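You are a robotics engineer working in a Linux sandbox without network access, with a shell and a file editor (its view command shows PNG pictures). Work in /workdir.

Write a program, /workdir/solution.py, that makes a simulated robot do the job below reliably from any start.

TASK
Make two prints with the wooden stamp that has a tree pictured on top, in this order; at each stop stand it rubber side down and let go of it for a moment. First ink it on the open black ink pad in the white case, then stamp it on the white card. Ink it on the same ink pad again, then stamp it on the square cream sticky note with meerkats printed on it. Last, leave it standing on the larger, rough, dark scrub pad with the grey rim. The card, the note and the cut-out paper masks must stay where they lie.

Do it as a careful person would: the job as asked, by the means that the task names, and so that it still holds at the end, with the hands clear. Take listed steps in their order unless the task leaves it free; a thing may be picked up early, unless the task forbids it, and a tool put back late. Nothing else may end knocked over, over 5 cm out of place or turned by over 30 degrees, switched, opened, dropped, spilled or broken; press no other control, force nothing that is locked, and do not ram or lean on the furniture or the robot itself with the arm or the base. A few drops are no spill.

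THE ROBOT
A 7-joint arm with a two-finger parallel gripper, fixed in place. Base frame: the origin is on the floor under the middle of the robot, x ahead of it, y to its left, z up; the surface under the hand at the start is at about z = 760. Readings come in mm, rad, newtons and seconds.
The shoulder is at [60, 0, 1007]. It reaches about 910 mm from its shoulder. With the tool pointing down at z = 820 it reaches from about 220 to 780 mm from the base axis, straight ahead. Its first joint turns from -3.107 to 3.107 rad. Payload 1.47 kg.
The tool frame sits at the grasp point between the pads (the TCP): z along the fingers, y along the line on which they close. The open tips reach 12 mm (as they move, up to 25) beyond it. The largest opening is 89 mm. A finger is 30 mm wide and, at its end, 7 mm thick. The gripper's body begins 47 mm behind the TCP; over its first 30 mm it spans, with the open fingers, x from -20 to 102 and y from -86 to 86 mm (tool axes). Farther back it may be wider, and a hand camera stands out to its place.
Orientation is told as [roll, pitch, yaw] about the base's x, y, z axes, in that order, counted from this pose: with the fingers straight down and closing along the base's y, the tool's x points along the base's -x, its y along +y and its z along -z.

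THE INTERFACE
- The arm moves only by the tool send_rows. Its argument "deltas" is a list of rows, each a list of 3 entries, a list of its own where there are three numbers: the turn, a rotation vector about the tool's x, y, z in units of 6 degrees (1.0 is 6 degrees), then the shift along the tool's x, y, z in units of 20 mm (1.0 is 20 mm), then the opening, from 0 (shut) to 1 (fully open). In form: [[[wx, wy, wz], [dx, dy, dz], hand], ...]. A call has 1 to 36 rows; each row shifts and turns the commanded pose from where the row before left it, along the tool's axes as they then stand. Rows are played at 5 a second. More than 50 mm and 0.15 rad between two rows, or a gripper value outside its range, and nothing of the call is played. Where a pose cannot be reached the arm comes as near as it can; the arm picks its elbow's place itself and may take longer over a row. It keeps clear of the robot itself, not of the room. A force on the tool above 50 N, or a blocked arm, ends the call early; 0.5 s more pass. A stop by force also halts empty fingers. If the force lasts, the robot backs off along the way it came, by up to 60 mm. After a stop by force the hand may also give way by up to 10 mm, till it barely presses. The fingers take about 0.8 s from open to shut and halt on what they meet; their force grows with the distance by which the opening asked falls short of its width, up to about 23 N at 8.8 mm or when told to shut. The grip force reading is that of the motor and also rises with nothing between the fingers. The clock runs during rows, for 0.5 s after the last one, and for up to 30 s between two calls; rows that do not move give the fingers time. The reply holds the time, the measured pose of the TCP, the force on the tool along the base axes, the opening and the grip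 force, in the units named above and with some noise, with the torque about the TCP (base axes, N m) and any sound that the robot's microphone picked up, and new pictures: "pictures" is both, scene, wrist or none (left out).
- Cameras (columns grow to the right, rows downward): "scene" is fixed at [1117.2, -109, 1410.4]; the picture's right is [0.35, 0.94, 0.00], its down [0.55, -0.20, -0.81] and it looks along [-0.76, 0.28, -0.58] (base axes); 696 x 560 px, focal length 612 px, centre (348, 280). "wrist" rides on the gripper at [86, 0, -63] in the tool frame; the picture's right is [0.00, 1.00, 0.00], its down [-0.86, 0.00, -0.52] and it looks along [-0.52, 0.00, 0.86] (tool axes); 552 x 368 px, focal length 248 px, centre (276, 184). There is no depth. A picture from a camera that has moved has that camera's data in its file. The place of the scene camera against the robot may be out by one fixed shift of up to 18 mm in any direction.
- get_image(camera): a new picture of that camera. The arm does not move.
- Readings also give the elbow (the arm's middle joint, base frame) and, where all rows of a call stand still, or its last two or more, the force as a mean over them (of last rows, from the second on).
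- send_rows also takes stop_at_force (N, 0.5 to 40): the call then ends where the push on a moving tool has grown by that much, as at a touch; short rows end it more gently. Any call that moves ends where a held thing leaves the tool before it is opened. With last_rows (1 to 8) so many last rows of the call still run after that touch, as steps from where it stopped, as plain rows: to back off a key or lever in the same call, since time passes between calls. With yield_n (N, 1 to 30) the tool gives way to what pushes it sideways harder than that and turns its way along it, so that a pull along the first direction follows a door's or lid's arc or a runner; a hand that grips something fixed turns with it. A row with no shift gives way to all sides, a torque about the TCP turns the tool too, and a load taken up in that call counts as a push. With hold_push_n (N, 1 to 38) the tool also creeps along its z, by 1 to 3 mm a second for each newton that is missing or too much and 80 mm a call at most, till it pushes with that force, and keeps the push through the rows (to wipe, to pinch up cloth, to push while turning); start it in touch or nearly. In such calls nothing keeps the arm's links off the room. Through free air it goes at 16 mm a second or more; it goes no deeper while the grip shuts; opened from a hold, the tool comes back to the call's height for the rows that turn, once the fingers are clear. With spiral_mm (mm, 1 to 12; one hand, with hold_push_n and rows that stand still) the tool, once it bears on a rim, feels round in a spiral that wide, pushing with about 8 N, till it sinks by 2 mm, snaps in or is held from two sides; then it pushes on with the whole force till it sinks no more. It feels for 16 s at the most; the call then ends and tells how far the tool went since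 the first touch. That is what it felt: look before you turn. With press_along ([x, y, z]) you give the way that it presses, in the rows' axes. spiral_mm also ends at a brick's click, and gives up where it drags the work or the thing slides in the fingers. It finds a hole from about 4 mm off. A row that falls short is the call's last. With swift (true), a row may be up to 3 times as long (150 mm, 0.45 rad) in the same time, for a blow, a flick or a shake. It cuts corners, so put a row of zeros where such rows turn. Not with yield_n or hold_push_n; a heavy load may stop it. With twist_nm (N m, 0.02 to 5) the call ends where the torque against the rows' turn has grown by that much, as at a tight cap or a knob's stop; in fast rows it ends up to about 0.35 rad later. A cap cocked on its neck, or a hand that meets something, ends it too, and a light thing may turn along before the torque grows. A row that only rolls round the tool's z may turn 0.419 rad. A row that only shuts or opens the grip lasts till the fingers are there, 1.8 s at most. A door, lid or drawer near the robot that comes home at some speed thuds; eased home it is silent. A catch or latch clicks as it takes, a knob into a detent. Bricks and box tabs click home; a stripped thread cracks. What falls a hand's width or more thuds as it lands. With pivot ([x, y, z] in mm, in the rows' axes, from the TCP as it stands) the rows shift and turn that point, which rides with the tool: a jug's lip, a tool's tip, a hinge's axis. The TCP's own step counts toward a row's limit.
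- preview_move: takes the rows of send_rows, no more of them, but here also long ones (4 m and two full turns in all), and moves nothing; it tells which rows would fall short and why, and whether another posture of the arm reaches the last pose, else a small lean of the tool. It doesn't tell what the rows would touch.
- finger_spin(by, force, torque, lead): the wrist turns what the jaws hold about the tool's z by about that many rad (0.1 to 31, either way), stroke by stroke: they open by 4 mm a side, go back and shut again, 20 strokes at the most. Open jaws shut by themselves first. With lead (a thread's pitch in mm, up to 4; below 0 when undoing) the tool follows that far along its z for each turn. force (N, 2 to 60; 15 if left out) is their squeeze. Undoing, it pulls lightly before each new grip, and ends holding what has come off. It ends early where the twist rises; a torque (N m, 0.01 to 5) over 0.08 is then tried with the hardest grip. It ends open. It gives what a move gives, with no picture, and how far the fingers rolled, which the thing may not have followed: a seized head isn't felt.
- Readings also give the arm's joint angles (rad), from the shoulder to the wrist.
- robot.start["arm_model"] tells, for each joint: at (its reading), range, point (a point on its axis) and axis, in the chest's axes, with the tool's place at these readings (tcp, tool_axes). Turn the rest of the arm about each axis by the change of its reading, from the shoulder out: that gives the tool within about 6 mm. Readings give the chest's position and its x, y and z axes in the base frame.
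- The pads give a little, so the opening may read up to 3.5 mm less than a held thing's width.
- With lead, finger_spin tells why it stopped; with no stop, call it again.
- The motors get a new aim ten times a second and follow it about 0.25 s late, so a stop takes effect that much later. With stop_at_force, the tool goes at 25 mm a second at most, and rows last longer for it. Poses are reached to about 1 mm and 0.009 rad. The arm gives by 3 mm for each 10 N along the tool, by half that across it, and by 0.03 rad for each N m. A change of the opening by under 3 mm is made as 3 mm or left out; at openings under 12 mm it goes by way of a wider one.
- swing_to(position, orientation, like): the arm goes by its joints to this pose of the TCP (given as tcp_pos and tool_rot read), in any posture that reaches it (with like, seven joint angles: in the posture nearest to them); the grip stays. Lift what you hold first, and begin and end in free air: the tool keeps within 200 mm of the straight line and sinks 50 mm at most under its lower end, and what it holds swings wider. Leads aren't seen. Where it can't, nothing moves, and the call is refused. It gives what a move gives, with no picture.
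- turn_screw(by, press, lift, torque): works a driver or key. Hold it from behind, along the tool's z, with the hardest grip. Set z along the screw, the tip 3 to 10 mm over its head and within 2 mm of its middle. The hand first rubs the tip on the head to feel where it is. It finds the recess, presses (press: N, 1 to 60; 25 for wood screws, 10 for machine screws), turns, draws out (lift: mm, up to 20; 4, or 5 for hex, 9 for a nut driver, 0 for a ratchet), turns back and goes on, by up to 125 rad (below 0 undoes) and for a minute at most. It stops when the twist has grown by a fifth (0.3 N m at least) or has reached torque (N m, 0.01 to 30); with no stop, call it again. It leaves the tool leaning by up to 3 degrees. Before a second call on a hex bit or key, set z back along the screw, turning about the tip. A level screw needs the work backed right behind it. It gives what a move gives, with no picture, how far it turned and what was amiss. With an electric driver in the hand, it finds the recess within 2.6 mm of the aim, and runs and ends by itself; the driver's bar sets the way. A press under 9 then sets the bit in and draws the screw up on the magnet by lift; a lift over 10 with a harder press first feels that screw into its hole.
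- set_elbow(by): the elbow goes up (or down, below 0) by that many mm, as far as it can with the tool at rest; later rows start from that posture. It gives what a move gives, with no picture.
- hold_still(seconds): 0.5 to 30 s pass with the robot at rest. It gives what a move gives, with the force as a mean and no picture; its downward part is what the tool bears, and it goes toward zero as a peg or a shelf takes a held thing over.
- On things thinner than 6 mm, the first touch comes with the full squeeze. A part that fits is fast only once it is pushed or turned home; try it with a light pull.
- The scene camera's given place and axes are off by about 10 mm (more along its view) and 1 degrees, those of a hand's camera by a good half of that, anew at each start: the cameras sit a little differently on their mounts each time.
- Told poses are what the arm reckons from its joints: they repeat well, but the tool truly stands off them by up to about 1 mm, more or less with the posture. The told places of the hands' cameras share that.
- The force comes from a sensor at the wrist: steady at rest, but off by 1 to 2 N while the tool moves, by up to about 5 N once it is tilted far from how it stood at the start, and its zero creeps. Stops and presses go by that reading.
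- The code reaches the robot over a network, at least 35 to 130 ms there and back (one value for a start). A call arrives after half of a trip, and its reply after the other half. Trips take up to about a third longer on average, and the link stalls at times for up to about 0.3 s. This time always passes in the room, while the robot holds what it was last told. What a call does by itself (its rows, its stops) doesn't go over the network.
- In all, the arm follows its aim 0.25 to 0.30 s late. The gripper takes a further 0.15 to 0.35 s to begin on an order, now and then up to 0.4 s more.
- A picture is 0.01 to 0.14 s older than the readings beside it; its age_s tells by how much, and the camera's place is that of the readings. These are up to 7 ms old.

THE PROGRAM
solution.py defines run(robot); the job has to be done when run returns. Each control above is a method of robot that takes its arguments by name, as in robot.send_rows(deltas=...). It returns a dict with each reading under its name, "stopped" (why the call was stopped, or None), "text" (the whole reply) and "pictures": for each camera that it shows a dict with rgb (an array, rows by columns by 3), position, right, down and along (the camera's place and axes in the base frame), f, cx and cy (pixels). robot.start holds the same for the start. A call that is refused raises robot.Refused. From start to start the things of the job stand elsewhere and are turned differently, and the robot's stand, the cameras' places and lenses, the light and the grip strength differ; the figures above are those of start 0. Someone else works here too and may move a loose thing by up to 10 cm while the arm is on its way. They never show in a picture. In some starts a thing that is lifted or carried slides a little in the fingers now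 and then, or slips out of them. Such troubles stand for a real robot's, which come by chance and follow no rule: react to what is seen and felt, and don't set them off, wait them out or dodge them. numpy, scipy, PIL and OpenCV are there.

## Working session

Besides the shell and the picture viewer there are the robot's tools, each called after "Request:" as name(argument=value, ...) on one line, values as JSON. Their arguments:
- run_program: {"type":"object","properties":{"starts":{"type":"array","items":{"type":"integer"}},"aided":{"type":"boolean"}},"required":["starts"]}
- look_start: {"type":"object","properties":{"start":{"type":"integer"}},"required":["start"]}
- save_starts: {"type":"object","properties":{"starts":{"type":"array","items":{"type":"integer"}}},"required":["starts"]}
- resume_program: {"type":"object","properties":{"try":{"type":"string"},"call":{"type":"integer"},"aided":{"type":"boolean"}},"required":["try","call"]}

Start 0 reads:
time: 0.0
tcp_pos: [434.4, 116.0, 1022.6]
tool_rot: [0.0, 0.001, 0.002]
ft_force: [0.0, 0.0, 0.0]
ft_torque: [0.0, 0.0, 0.0]
gripper_width: 88.8
gripper_force: 0.1
joint angles: [1.593, -0.665, -1.004, 2.143, -0.553, 1.422, -2.351]
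elbow: [108.0, -158.0, 1255.0]
chest position: [-0.2, 0.1, 1007.0]
chest axes: [[1.0, -0.0002, 0.0], [0.0002, 1.0, 0.0], [0.0, 0.0, 1.0]]
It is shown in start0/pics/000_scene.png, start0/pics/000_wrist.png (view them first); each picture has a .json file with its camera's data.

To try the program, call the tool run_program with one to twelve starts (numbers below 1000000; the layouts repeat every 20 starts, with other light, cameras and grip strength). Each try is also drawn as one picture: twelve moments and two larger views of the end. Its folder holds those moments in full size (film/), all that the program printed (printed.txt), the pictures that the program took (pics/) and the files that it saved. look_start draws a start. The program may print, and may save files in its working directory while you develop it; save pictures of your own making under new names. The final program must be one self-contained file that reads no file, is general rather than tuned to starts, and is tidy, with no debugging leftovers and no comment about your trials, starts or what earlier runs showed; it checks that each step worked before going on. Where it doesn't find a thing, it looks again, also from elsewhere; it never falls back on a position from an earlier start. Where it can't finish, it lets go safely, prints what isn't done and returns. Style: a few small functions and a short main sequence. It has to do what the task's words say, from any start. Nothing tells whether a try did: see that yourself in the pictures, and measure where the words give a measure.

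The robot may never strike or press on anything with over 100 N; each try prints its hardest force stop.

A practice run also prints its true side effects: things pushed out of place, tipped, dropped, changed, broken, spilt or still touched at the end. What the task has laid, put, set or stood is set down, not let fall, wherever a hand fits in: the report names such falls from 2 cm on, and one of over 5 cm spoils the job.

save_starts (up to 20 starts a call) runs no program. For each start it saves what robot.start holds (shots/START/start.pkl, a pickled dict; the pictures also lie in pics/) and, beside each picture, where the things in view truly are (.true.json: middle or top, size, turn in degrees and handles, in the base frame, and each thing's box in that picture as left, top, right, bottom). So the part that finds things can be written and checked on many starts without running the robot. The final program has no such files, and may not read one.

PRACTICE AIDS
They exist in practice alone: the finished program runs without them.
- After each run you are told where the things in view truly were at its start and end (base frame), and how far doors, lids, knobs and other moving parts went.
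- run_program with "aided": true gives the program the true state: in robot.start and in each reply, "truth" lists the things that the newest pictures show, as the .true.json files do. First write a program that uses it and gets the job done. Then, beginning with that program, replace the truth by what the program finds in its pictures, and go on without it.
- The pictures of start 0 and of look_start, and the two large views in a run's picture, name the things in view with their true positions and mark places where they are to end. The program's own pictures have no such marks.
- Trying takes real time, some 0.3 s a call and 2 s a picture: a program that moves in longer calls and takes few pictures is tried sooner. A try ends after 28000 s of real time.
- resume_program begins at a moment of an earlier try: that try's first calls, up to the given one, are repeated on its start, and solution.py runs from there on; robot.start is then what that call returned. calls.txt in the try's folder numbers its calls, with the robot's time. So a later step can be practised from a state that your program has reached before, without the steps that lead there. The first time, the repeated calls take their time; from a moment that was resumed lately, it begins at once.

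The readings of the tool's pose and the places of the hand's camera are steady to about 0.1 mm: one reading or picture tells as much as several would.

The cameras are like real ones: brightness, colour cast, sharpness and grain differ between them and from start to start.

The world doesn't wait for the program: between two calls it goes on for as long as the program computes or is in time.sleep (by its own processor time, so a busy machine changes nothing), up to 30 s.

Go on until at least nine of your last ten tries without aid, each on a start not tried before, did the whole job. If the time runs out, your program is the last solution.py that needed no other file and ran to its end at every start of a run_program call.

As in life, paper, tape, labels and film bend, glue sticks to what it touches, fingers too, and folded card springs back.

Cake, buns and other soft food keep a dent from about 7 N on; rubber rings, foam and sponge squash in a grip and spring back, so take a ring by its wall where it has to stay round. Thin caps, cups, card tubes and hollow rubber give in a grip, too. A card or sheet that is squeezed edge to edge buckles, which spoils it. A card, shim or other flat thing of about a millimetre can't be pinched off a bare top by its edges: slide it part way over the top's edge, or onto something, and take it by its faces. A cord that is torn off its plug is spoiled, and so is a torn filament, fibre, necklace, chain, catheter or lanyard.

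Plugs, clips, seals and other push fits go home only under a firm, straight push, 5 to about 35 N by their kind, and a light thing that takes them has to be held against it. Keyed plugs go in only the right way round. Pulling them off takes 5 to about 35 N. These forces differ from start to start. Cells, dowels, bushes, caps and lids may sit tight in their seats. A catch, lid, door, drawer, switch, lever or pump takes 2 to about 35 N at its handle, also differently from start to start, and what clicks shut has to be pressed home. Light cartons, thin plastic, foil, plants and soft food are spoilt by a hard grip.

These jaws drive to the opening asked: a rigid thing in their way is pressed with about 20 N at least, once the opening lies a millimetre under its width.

```bash
cd /workdir; ls -laR . | head -50; cat start0/pics/*.json; nproc; free -g; python3 -c "import cv2, scipy, numpy, sys; print(cv2.__version__, scipy.__version__, numpy.__version__, sys.version)"; pip list 2>/dev/null
```

```text
.:
total 16
drwxr-xr-x  4 agent agent 4096 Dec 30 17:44 .
drwxr-xr-x 22 root  root  4096 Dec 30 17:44 ..
drwxr-xr-x  2 agent agent 4096 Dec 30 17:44 pics
drwxr-xr-x  3 agent agent 4096 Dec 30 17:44 start0

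./pics:
total 8
drwxr-xr-x 2 agent agent 4096 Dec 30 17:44 .
drwxr-xr-x 4 agent agent 4096 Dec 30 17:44 ..

./start0:
total 12
drwxr-xr-x 3 agent agent 4096 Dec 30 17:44 .
drwxr-xr-x 4 agent agent 4096 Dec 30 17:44 ..
drwxr-xr-x 2 agent agent 4096 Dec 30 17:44 pics

./start0/pics:
total 912
drwxr-xr-x 2 agent agent   4096 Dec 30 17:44 .
drwxr-xr-x 3 agent agent   4096 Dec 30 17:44 ..
-rw-r--r-- 1 agent agent    197 Jan  1  1970 000_scene.json
-rw-r--r-- 1 agent agent 650846 Jan  1  1970 000_scene.png
-rw-r--r-- 1 agent agent    194 Jan  1  1970 000_wrist.json
-rw-r--r-- 1 agent agent 265917 Jan  1  1970 000_wrist.png
{"position": [1117.2, -109.0, 1410.4], "right": [0.3495, 0.9369, 0.0], "down": [0.5467, -0.2039, -0.8121], "along": [-0.7609, 0.2838, -0.5835], "f": 611.8, "cx": 348.0, "cy": 280.0, "age_s": 0.097}{"position": [348.7, 116.0, 1086.8], "right": [-0.0014, 1.0, -0.0005], "down": [0.8567, 0.0014, 0.5158], "along": [0.5158, 0.0004, -0.8567], "f": 248.0, "cx": 276.0, "cy": 184.0, "age_s": 0.097}2
               total        used        free      shared  buff/cache   available
Mem:               3           0           3           0           0           3
Swap:              0           0           0
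4.12.0 1.16.1 2.3.5 3.13.15 (main, Aug  5 2026, 12:25:43) [GCC 15.3.0]
```

View /workdir/start0/pics/000_scene.png

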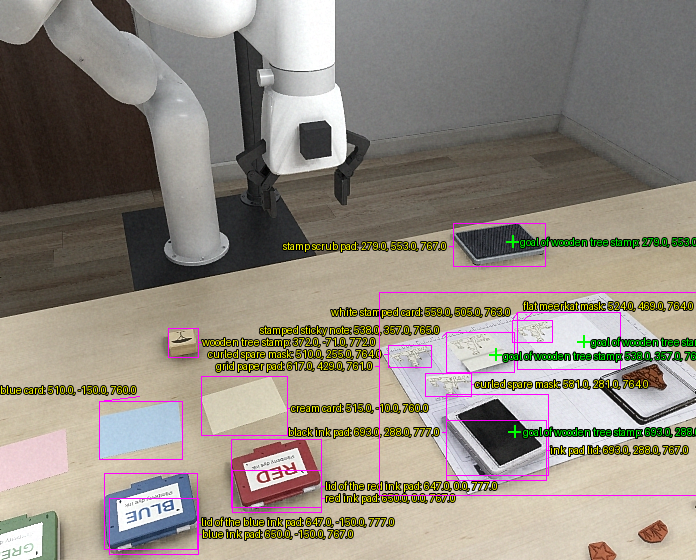

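View /workdir/start0/pics/000_wrist.png

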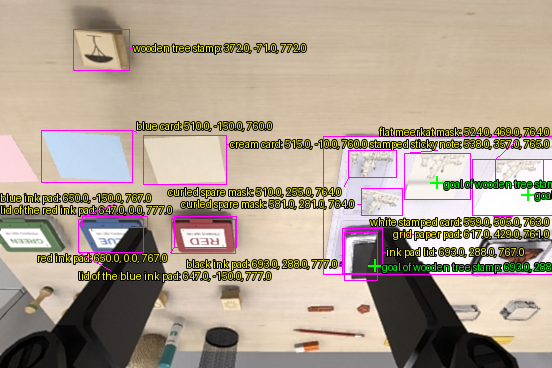

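Request:
save_starts(starts=[0,1,2,3,4,5,6,7,8,9,10,11,12,13,14,15,16,17,18,19])

```text
shots/0: start.pkl, pics/000_scene.true.json, pics/000_wrist.true.json
shots/1: start.pkl, pics/000_scene.true.json, pics/000_wrist.true.json
shots/2: start.pkl, pics/000_scene.true.json, pics/000_wrist.true.json
shots/3: start.pkl, pics/000_scene.true.json, pics/000_wrist.true.json
shots/4: start.pkl, pics/000_scene.true.json, pics/000_wrist.true.json
shots/5: start.pkl, pics/000_scene.true.json, pics/000_wrist.true.json
shots/6: start.pkl, pics/000_scene.true.json, pics/000_wrist.true.json
shots/7: start.pkl, pics/000_scene.true.json, pics/000_wrist.true.json
shots/8: start.pkl, pics/000_scene.true.json, pics/000_wrist.true.json
shots/9: start.pkl, pics/000_scene.true.json, pics/000_wrist.true.json
shots/10: start.pkl, pics/000_scene.true.json, pics/000_wrist.true.json
shots/11: start.pkl, pics/000_scene.true.json, pics/000_wrist.true.json
shots/12: start.pkl, pics/000_scene.true.json, pics/000_wrist.true.json
shots/13: start.pkl, pics/000_scene.true.json, pics/000_wrist.true.json
shots/14: start.pkl, pics/000_scene.true.json, pics/000_wrist.true.json
shots/15: start.pkl, pics/000_scene.true.json, pics/000_wrist.true.json
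shots/16: start.pkl, pics/000_scene.true.json, pics/000_wrist.true.json
shots/17: start.pkl, pics/000_scene.true.json, pics/000_wrist.true.json
shots/18: start.pkl, pics/000_scene.true.json, pics/000_wrist.true.json
shots/19: start.pkl, pics/000_scene.true.json, pics/000_wrist.true.json
```

```bash
cd /workdir; ls; ls shots shots/0 shots/0/pics; cat shots/0/pics/*scene*.true.json
```

```text
pics
shots
start0
shots:
0
1
10
11
12
13
14
15
16
17
18
19
2
3
4
5
6
7
8
9

shots/0:
pics
start.pkl

shots/0/pics:
000_scene.json
000_scene.png
000_scene.true.json
000_wrist.json
000_wrist.png
000_wrist.true.json
{"time_s": 0.0, "things": [{"name": "wooden tree stamp", "centre": [372.0, -71.0, 772.0], "size": [40.0, 36.0, 25.0], "yaw": -95.0, "tilt": 0, "foot_top_z": [760.0, 785.0], "box": [168, 328, 198, 357]}, {"name": "black ink pad", "centre": [693.0, 288.0, 777.0], "size": [91.0, 104.0, 18.0], "yaw": -84.0, "tilt": 0, "foot_top_z": [768.0, 786.0], "box": [446, 394, 548, 475]}, {"name": "white stamped card", "centre": [559.0, 505.0, 763.0], "corners": [[610.0, 442.0, 763.0], [610.0, 569.0, 763.0], [508.0, 569.0, 763.0], [508.0, 442.0, 763.0]], "top_z": 763.0, "own_corners": [[508.0, 569.0, 763.0], [508.0, 442.0, 763.0], [610.0, 442.0, 763.0], [610.0, 569.0, 763.0]], "lies_open": 1.0, "box": [517, 312, 620, 369]}, {"name": "stamped sticky note", "centre": [538.0, 357.0, 765.0], "corners": [[576.0, 319.0, 768.0], [575.0, 395.0, 768.0], [500.0, 395.0, 763.0], [501.0, 319.0, 763.0]], "top_z": 768.0, "own_corners": [[500.0, 395.0, 763.0], [501.0, 319.0, 763.0], [576.0, 319.0, 768.0], [575.0, 395.0, 768.0]], "lies_open": 1.0, "box": [446, 332, 514, 372]}, {"name": "stamp scrub pad", "centre": [279.0, 553.0, 767.0], "size": [150.0, 105.0, 14.0], "yaw": -94.0, "tilt": 0, "foot_top_z":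 [760.0, 774.0], "box": [453, 223, 545, 266]}, {"name": "cream card", "centre": [515.0, -10.0, 760.0], "corners": [[555.0, -61.0, 760.0], [549.0, 44.0, 760.0], [475.0, 40.0, 760.0], [481.0, -64.0, 760.0]], "top_z": 760.0, "own_corners": [[475.0, 40.0, 760.0], [481.0, -64.0, 760.0], [555.0, -61.0, 760.0], [549.0, 44.0, 760.0]], "lies_open": 1.0, "box": [201, 376, 287, 435]}, {"name": "curled spare mask", "centre": [510.0, 255.0, 764.0], "corners": [[534.0, 243.0, 767.0], [512.0, 287.0, 765.0], [495.0, 289.0, 763.0], [496.0, 221.0, 763.0]], "top_z": 767.0, "own_corners": [[495.0, 289.0, 763.0], [496.0, 221.0, 763.0], [534.0, 243.0, 767.0], [537.0, 254.0, 767.0]], "lies_open": 1.0, "box": [388, 345, 431, 367]}, {"name": "curled spare mask", "centre": [581.0, 281.0, 764.0], "corners": [[592.0, 312.0, 766.0], [574.0, 318.0, 764.0], [558.0, 253.0, 764.0], [603.0, 264.0, 766.0]], "top_z": 766.0, "own_corners": [[574.0, 318.0, 764.0], [558.0, 253.0, 764.0], [603.0, 264.0, 766.0], [608.0, 274.0, 766.0]], "lies_open": 1.0, "box": [425, 373, 471, 396]}, {"name": "lid of the red ink pad", "centre": [647.0, 0.0, 777.0], "handles": [[613.0, 0.0, 777.0]], "moves": "turns", "axis": [0.0, 1.0, 0.0], "pivot": [686.0, 0.0, 770.0], "now": -0.0, "shut_open": [0.0, 170.0], "box": [231, 439, 321, 507]}, {"name": "red ink pad", "centre": [650.0, 0.0, 767.0], "size": [98.0, 68.0, 15.0], "yaw": -90.0, "tilt": 0, "foot_top_z": [760.0, 775.0], "box": [232, 470, 321, 512]}, {"name": "blue card", "centre": [510.0, -150.0, 760.0], "corners": [[551.0, -100.0, 760.0], [477.0, -95.0, 760.0], [469.0, -200.0, 760.0], [543.0, -205.0, 760.0]], "top_z": 760.0, "own_corners": [[477.0, -95.0, 760.0], [469.0, -200.0, 760.0], [543.0, -205.0, 760.0], [551.0, -100.0, 760.0]], "lies_open": 1.0, "box": [99, 401, 182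, 459]}, {"name": "ink pad lid", "centre": [693.0, 288.0, 767.0], "size": [91.0, 104.0, 9.0], "yaw": -84.0, "tilt": 180, "foot_top_z": [763.0, 772.0], "box": [446, 420, 546, 480]}, {"name": "lid of the blue ink pad", "centre": [647.0, -150.0, 777.0], "handles": [[613.0, -150.0, 777.0]], "moves": "turns", "axis": [0.0, 1.0, 0.0], "pivot": [686.0, -150.0, 770.0], "now": -0.0, "shut_open": [0.0, 170.0], "box": [104, 473, 197, 549]}, {"name": "blue ink pad", "centre": [650.0, -150.0, 767.0], "size": [98.0, 68.0, 15.0], "yaw": -90.0, "tilt": 0, "foot_top_z": [760.0, 775.0], "box": [109, 498, 198, 554]}, {"name": "grid paper pad", "centre": [617.0, 429.0, 761.0], "size": [432.0, 279.0, 3.0], "yaw": -90.0, "tilt": 0, "foot_top_z": [760.0, 763.0], "box": [379, 292, 696, 495]}, {"name": "flat meerkat mask", "centre": [524.0, 469.0, 764.0], "corners": [[549.0, 457.0, 764.0], [527.0, 501.0, 764.0], [510.0, 503.0, 764.0], [510.0, 435.0, 763.0]], "top_z": 764.0, "own_corners": [[510.0, 503.0, 764.0], [510.0, 435.0, 763.0], [549.0, 457.0, 764.0], [551.0, 468.0, 764.0]], "lies_open": 1.0, "box": [512, 320, 552, 342]}]}
```

```bash
cd /workdir; cat > show.py <<'EOF'
import json, pickle, numpy as np
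for s in range(20):
    st = pickle.load(open(f'shots/{s}/start.pkl','rb'))
    if s==0:
        print({k:(v if k!='pictures' else {c:list(p.keys()) for c,p in v.items()}) for k,v in st.items()})
    T={}
    for c in ('scene','wrist'):
        for t in json.load(open(f'shots/{s}/pics/000_{c}.true.json'))['things']:
            T.setdefault(t['name'],t)
    p=st['pictures']['scene']
    print(s, st['tcp_pos'], st['tool_rot'], 'chest',st['chest position'] if 'chest position' in st else '', 'cam',np.round(p['position']), np.round(p['along'],2), p['f'], st['pictures']['wrist']['f'])
    for n in ('wooden tree stamp','black ink pad','white stamped card','stamped sticky note','stamp scrub pad','grid paper pad','flat meerkat mask'):
        t=T.get(n)
        print('    ',n, t and (t['centre'], t.get('size'), t.get('yaw')))
    print('     others', [n for n in T if n not in ('wooden tree stamp','black ink pad','white stamped card','stamped sticky note','stamp scrub pad','grid paper pad','flat meerkat mask','curled spare mask', 'ink pad lid') and 'lid of' not in n])
EOF
python3 show.py
```

```text
{'stopped': None, 'text': 'time: 0.0\ntcp_pos: [434.4, 116.0, 1022.6]\ntool_rot: [0.0, 0.001, 0.002]\nft_force: [0.0, 0.0, 0.0]\nft_torque: [0.0, 0.0, 0.0]\ngripper_width: 88.8\ngripper_force: 0.1\njoint angles: [1.593, -0.665, -1.004, 2.143, -0.553, 1.422, -2.351]\nelbow: [108.0, -158.0, 1255.0]\nchest position: [-0.2, 0.1, 1007.0]\nchest axes: [[1.0, -0.0002, 0.0], [0.0002, 1.0, 0.0], [0.0, 0.0, 1.0]]', 'time': 0.0, 'tcp_pos': [434.4, 116.0, 1022.6], 'tool_rot': [0.0, 0.001, 0.002], 'ft_force': [0.0, 0.0, 0.0], 'ft_torque': [0.0, 0.0, 0.0], 'gripper_width': 88.8, 'gripper_force': 0.1, 'joint angles': [1.593, -0.665, -1.004, 2.143, -0.553, 1.422, -2.351], 'elbow': [108.0, -158.0, 1255.0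], 'chest position': [-0.2, 0.1, 1007.0], 'chest axes': [[1.0, -0.0002, 0.0], [0.0002, 1.0, 0.0], [0.0, 0.0, 1.0]], 'pictures': {'scene': ['position', 'right', 'down', 'along', 'f', 'cx', 'cy', 'age_s', 'rgb'], 'wrist': ['position', 'right', 'down', 'along', 'f', 'cx', 'cy', 'age_s', 'rgb']}, 'arm_model': {'at': [1.59296, -0.66532, -1.00444, 2.14379, -0.55379, 1.42262, -2.35078], 'range': [[-3.05433, 3.05433], [-2.02458, 2.05949], [-3.05433, 3.05433], [-0.05236, 3.15905], [-3.05433, 3.05433], [-1.65806, 3.10669], [-3.05433, 3.05433]], 'point': [[60.0, 0.0, 0.0], [60.0, 0.0, 0.0], [64.0, -180.8, 230.5], [107.8, -157.7, 247.9], [381.3, 62.1, 262.3], [381.3, 62.1, 262.3], [434.5, 116.3, 165.3]], 'axis': [[0.0, 0.0, 1.0], [-0.9998, -0.0222, 0.0], [0.0137, -0.6172, 0.7867], [-0.5512, 0.6518, 0.5209], [0.6936, 0.705, -0.1481], [-0.7127, 0.7014, 0.001], [-0.0011, 0.0003, -1.0]], 'slides': [False, False, False, False, False, False, False], 'tcp': [434.3, 116.3, 15.5], 'tool_axes': [[-1.0, -0.0025, 0.0011], [-0.0025, 1.0, 0.0003], [-0.0011, 0.0003, -1.0]]}}
0 [434.4, 116.0, 1022.6] [0.0, 0.001, 0.002] chest [-0.2, 0.1, 1007.0] cam [1117. -109. 1410.] [-0.76  0.28 -0.58] 611.8 248.0
     wooden tree stamp ([372.0, -71.0, 772.0], [40.0, 36.0, 25.0], -95.0)
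     black ink pad ([693.0, 288.0, 777.0], [91.0, 104.0, 18.0], -84.0)
     white stamped card ([559.0, 505.0, 763.0], None, None)
     stamped sticky note ([538.0, 357.0, 765.0], None, None)
     stamp scrub pad ([279.0, 553.0, 767.0], [150.0, 105.0, 14.0], -94.0)
     grid paper pad ([617.0, 429.0, 761.0], [432.0, 279.0, 3.0], -90.0)
     flat meerkat mask ([524.0, 469.0, 764.0], None, None)
     others ['cream card', 'red ink pad', 'blue card', 'blue ink pad']
1 [205.8, 329.1, 961.7] [0.0, 0.0, 0.0] chest [-0.1, 0.0, 1006.9] cam [ 514.  987. 1327.] [-0.08 -0.82 -0.57] 684.6 248.0
     wooden tree stamp ([671.0, 148.0, 772.0], [40.0, 36.0, 25.0], 118.0)
     black ink pad ([743.0, 288.0, 777.0], [91.0, 104.0, 18.0], -84.0)
     white stamped card ([609.0, 505.0, 763.0], None, None)
     stamped sticky note ([588.0, 357.0, 765.0], None, None)
     stamp scrub pad ([367.0, 499.0, 767.0], [150.0, 105.0, 14.0], -136.0)
     grid paper pad None
     flat meerkat mask ([574.0, 469.0, 764.0], None, None)
     others []
2 [425.0, 323.4, 1004.2] [0.0, 0.0, 0.0] chest [0.1, 0.1, 1007.2] cam [ 444.  929. 1483.] [ 0.03 -0.71 -0.7 ] 722.2 248.0
     wooden tree stamp ([361.0, 148.0, 772.0], [40.0, 36.0, 25.0], -77.0)
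     black ink pad ([743.0, 238.0, 777.0], [91.0, 104.0, 18.0], -84.0)
     white stamped card ([609.0, 455.0, 763.0], None, None)
     stamped sticky note ([588.0, 307.0, 765.0], None, None)
     stamp scrub pad ([428.0, 483.0, 767.0], [150.0, 105.0, 14.0], 17.0)
     grid paper pad ([667.0, 379.0, 761.0], [432.0, 279.0, 3.0], -90.0)
     flat meerkat mask ([574.0, 419.0, 764.0], None, None)
     others ['meerkat stamp', 'large acrylic block']
3 [180.7, 417.9, 990.0] [0.0, 0.0, -0.002] chest [0.1, 0.2, 1007.1] cam [ 768.  613. 1548.] [-0.44 -0.45 -0.78] 624.4 248.0
     wooden tree stamp ([344.0, 157.0, 772.0], [40.0, 36.0, 25.0], 40.0)
     black ink pad ([693.0, 238.0, 777.0], [91.0, 104.0, 18.0], -84.0)
     white stamped card ([559.0, 455.0, 763.0], None, None)
     stamped sticky note ([538.0, 307.0, 765.0], None, None)
     stamp scrub pad ([326.0, 321.0, 767.0], [150.0, 105.0, 14.0], 167.0)
     grid paper pad None
     flat meerkat mask ([524.0, 419.0, 764.0], None, None)
     others []
4 [241.7, 396.5, 1070.7] [0.0, 0.0, 0.0] chest [0.1, -0.0, 1007.0] cam [ 870.  637. 1410.] [-0.55 -0.53 -0.64] 673.8 248.0
     wooden tree stamp ([319.0, 142.0, 772.0], [40.0, 36.0, 25.0], -4.0)
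     black ink pad ([693.0, 188.0, 777.0], [91.0, 104.0, 18.0], -84.0)
     white stamped card ([559.0, 405.0, 763.0], None, None)
     stamped sticky note ([538.0, 257.0, 765.0], None, None)
     stamp scrub pad ([283.0, 284.0, 767.0], [150.0, 105.0, 14.0], -74.0)
     grid paper pad None
     flat meerkat mask ([524.0, 369.0, 764.0], None, None)
     others []
5 [290.0, 251.7, 1004.9] [0.0, 0.0, 0.0] chest [0.2, -0.1, 1007.1] cam [ 536.  844. 1413.] [-0.07 -0.79 -0.61] 674.6 248.0
     wooden tree stamp ([340.0, -138.0, 772.0], [40.0, 36.0, 25.0], 145.0)
     black ink pad ([743.0, 188.0, 777.0], [91.0, 104.0, 18.0], -84.0)
     white stamped card ([609.0, 406.0, 763.0], None, None)
     stamped sticky note ([588.0, 257.0, 765.0], None, None)
     stamp scrub pad ([438.0, 334.0, 767.0], [150.0, 105.0, 14.0], 85.0)
     grid paper pad None
     flat meerkat mask ([574.0, 369.0, 764.0], None, None)
     others []
6 [106.6, 384.8, 996.8] [0.0, 0.0, 0.0] chest [0.1, 0.2, 1007.0] cam [ 466. -479. 1455.] [-0.16  0.78 -0.61] 590.7 248.0
     wooden tree stamp ([270.0, 61.0, 772.0], [40.0, 36.0, 25.0], 78.0)
     black ink pad ([693.0, 238.0, 777.0], [91.0, 104.0, 18.0], -84.0)
     white stamped card ([559.0, 455.0, 763.0], None, None)
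     stamped sticky note ([538.0, 307.0, 765.0], None, None)
     stamp scrub pad ([347.0, 256.0, 767.0], [150.0, 105.0, 14.0], -180.0)
     grid paper pad None
     flat meerkat mask None
     others []
7 [432.1, -30.2, 1066.2] [0.0, -0.002, 0.0] chest [-0.1, 0.1, 1007.0] cam [ 784. -191. 1468.] [-0.47  0.49 -0.74] 683.4 248.0
     wooden tree stamp ([408.0, 126.0, 772.0], [40.0, 36.0, 25.0], 59.0)
     black ink pad ([693.0, 238.0, 777.0], [91.0, 104.0, 18.0], -84.0)
     white stamped card ([559.0, 455.0, 763.0], None, None)
     stamped sticky note ([538.0, 307.0, 765.0], None, None)
     stamp scrub pad ([321.0, 367.0, 767.0], [150.0, 105.0, 14.0], -61.0)
     grid paper pad None
     flat meerkat mask None
     others ['cream card', 'blue card', 'red ink pad', 'blue ink pad', 'pink card']
8 [242.8, 357.1, 1066.1] [0.0, 0.0, -0.001] chest [0.0, 0.1, 1007.0] cam [ 932.  221. 1546.] [-0.57  0.05 -0.82] 592.8 248.0
     wooden tree stamp ([431.0, 168.0, 772.0], [40.0, 36.0, 25.0], 151.0)
     black ink pad ([693.0, 238.0, 777.0], [91.0, 104.0, 18.0], -84.0)
     white stamped card ([559.0, 455.0, 763.0], None, None)
     stamped sticky note ([538.0, 307.0, 765.0], None, None)
     stamp scrub pad ([369.0, 487.0, 767.0], [150.0, 105.0, 14.0], 34.0)
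     grid paper pad None
     flat meerkat mask ([524.0, 419.0, 764.0], None, None)
     others []
9 [181.0, 330.1, 975.9] [0.0, 0.0, -0.002] chest [0.2, -0.1, 1006.8] cam [ 802. -180. 1507.] [-0.47  0.43 -0.77] 707.4 248.0
     wooden tree stamp ([323.0, 160.0, 772.0], [40.0, 36.0, 25.0], -57.0)
     black ink pad ([693.0, 238.0, 777.0], [91.0, 104.0, 18.0], -84.0)
     white stamped card ([559.0, 455.0, 763.0], None, None)
     stamped sticky note ([538.0, 307.0, 765.0], None, None)
     stamp scrub pad ([316.0, 306.0, 767.0], [150.0, 105.0, 14.0], -66.0)
     grid paper pad None
     flat meerkat mask ([524.0, 419.0, 764.0], None, None)
     others []
10 [449.9, 287.2, 1011.4] [0.0, 0.0, -0.002] chest [0.1, 0.1, 1007.1] cam [ 770. -468. 1464.] [-0.45  0.64 -0.62] 600.1 248.0
     wooden tree stamp ([377.0, -74.0, 772.0], [40.0, 36.0, 25.0], -130.0)
     black ink pad ([693.0, 288.0, 777.0], [91.0, 104.0, 18.0], -84.0)
     white stamped card ([559.0, 505.0, 763.0], None, None)
     stamped sticky note ([538.0, 357.0, 765.0], None, None)
     stamp scrub pad ([375.0, 260.0, 767.0], [150.0, 105.0, 14.0], -166.0)
     grid paper pad ([617.0, 429.0, 761.0], [432.0, 279.0, 3.0], -90.0)
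     flat meerkat mask ([524.0, 469.0, 764.0], None, None)
     others ['cream card', 'meerkat stamp', 'red ink pad', 'large acrylic block']
11 [458.3, 63.8, 984.1] [0.0, 0.0, -0.001] chest [0.1, -0.0, 1006.9] cam [ 966.  534. 1382.] [-0.67 -0.38 -0.63] 657.0 248.0
     wooden tree stamp ([376.0, 105.0, 772.0], [40.0, 36.0, 25.0], 69.0)
     black ink pad ([693.0, 238.0, 777.0], [91.0, 104.0, 18.0], -84.0)
     white stamped card ([559.0, 455.0, 763.0], None, None)
     stamped sticky note ([538.0, 307.0, 765.0], None, None)
     stamp scrub pad ([250.0, 316.0, 767.0], [150.0, 105.0, 14.0], 111.0)
     grid paper pad ([617.0, 379.0, 761.0], [432.0, 279.0, 3.0], -90.0)
     flat meerkat mask ([524.0, 419.0, 764.0], None, None)
     others ['cream card', 'red ink pad', 'blue card', 'blue ink pad']
12 [405.9, 188.6, 1063.3] [-0.002, 0.0, 0.0] chest [-0.1, -0.0, 1006.8] cam [1137.    4. 1402.] [-0.72  0.24 -0.65] 719.4 248.0
     wooden tree stamp ([421.0, 94.0, 772.0], [40.0, 36.0, 25.0], -92.0)
     black ink pad ([743.0, 238.0, 777.0], [91.0, 104.0, 18.0], -84.0)
     white stamped card ([609.0, 455.0, 763.0], None, None)
     stamped sticky note ([588.0, 307.0, 765.0], None, None)
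     stamp scrub pad ([433.0, 426.0, 767.0], [150.0, 105.0, 14.0], -156.0)
     grid paper pad ([667.0, 379.0, 761.0], [432.0, 279.0, 3.0], -90.0)
     flat meerkat mask ([574.0, 419.0, 764.0], None, None)
     others ['cream card']
13 [447.4, -121.5, 1044.9] [-0.003, 0.0, 0.0] chest [-0.0, -0.1, 1007.1] cam [ 191.  723. 1425.] [ 0.29 -0.66 -0.7 ] 589.1 248.0
     wooden tree stamp ([352.0, 126.0, 772.0], [40.0, 36.0, 25.0], 160.0)
     black ink pad ([743.0, 238.0, 777.0], [91.0, 104.0, 18.0], -84.0)
     white stamped card ([609.0, 455.0, 763.0], None, None)
     stamped sticky note ([588.0, 307.0, 765.0], None, None)
     stamp scrub pad ([321.0, 258.0, 767.0], [150.0, 105.0, 14.0], -35.0)
     grid paper pad None
     flat meerkat mask None
     others ['cream card', 'blue card', 'pink card', 'red ink pad', 'blue ink pad', 'green ink pad']
14 [241.7, 456.1, 977.1] [0.0, 0.0, -0.002] chest [-0.1, 0.0, 1007.0] cam [ 381. -303. 1474.] [ 0.05  0.73 -0.68] 765.5 248.0
     wooden tree stamp ([559.0, 111.0, 772.0], [40.0, 36.0, 25.0], 3.0)
     black ink pad ([693.0, 288.0, 777.0], [91.0, 104.0, 18.0], -84.0)
     white stamped card ([559.0, 505.0, 763.0], None, None)
     stamped sticky note ([538.0, 357.0, 765.0], None, None)
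     stamp scrub pad ([342.0, 526.0, 767.0], [150.0, 105.0, 14.0], -14.0)
     grid paper pad ([617.0, 429.0, 761.0], [432.0, 279.0, 3.0], -90.0)
     flat meerkat mask ([524.0, 469.0, 764.0], None, None)
     others []
15 [421.2, 185.3, 997.5] [0.0, 0.0, 0.0] chest [-0.1, -0.0, 1007.0] cam [  26.  820. 1599.] [ 0.34 -0.56 -0.75] 649.4 248.0
     wooden tree stamp ([465.0, -3.0, 772.0], [40.0, 36.0, 25.0], -129.0)
     black ink pad ([604.0, 517.0, 777.0], [91.0, 104.0, 18.0], -39.0)
     white stamped card ([356.0, 576.0, 763.0], None, None)
     stamped sticky note ([446.0, 456.0, 765.0], None, None)
     stamp scrub pad ([160.0, 426.0, 767.0], [150.0, 105.0, 14.0], 166.0)
     grid paper pad ([450.0, 563.0, 761.0], [432.0, 279.0, 3.0], -45.0)
     flat meerkat mask ([357.0, 525.0, 764.0], None, None)
     others ['cream card', 'red ink pad', 'blue card']
16 [138.3, 369.4, 1051.4] [-0.002, 0.001, -0.002] chest [0.0, -0.0, 1007.0] cam [ 777. -349. 1330.] [-0.45  0.71 -0.54] 721.0 248.0
     wooden tree stamp ([496.0, 99.0, 772.0], [40.0, 36.0, 25.0], -84.0)
     black ink pad ([693.0, 238.0, 777.0], [91.0, 104.0, 18.0], -84.0)
     white stamped card ([559.0, 455.0, 763.0], None, None)
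     stamped sticky note ([538.0, 307.0, 765.0], None, None)
     stamp scrub pad ([272.0, 376.0, 767.0], [150.0, 105.0, 14.0], -81.0)
     grid paper pad None
     flat meerkat mask None
     others []
17 [-76.7, -497.1, 1048.1] [0.0, 0.0, 0.0] chest [-0.0, -0.2, 1007.0] cam [ 373. -982. 1482.] [-0.18  0.65 -0.73] 572.2 248.0
     wooden tree stamp ([95.0, -308.0, 772.0], [40.0, 36.0, 25.0], -168.0)
     black ink pad ([288.0, -693.0, 777.0], [91.0, 104.0, 18.0], -174.0)
     white stamped card ([505.0, -559.0, 763.0], None, None)
     stamped sticky note ([357.0, -538.0, 765.0], None, None)
     stamp scrub pad ([416.0, -246.0, 767.0], [150.0, 105.0, 14.0], 2.0)
     grid paper pad None
     flat meerkat mask None
     others ['cream card', 'blue card', 'blue ink pad', 'red ink pad', 'pink card', 'green ink pad', 'wooden heart stamp']
18 [238.1, 405.2, 1054.1] [0.0, 0.0, 0.0] chest [0.0, -0.0, 1007.0] cam [ 805.  851. 1757.] [-0.35 -0.6  -0.72] 759.1 248.0
     wooden tree stamp ([375.0, -188.0, 772.0], [40.0, 36.0, 25.0], -133.0)
     black ink pad ([693.0, 188.0, 777.0], [91.0, 104.0, 18.0], -84.0)
     white stamped card ([559.0, 405.0, 763.0], None, None)
     stamped sticky note ([538.0, 257.0, 765.0], None, None)
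     stamp scrub pad ([302.0, 144.0, 767.0], [150.0, 105.0, 14.0], -78.0)
     grid paper pad None
     flat meerkat mask ([524.0, 369.0, 764.0], None, None)
     others []
19 [243.3, 400.6, 1028.6] [0.0, 0.0, 0.002] chest [0.0, -0.0, 1007.1] cam [ 957.  259. 1583.] [-0.56 -0.04 -0.83] 567.7 248.0
     wooden tree stamp ([596.0, 87.0, 772.0], [40.0, 36.0, 25.0], -149.0)
     black ink pad ([743.0, 188.0, 777.0], [91.0, 104.0, 18.0], -84.0)
     white stamped card ([609.0, 405.0, 763.0], None, None)
     stamped sticky note ([588.0, 257.0, 765.0], None, None)
     stamp scrub pad ([368.0, 53.0, 767.0], [150.0, 105.0, 14.0], -30.0)
     grid paper pad None
     flat meerkat mask ([574.0, 369.0, 764.0], None, None)
     others []
```

```bash
cd /workdir; mkdir -p v; python3 -c "
import cv2, numpy as np
for k in range(0,20,4):
    ims=[cv2.imread(f'shots/{s}/pics/000_scene.png') for s in range(k,k+4)]
    cv2.imwrite(f'v/sc{k}.png', np.vstack([np.hstack(ims[:2]),np.hstack(ims[2:])]))
"
```

```text
(no output)
```

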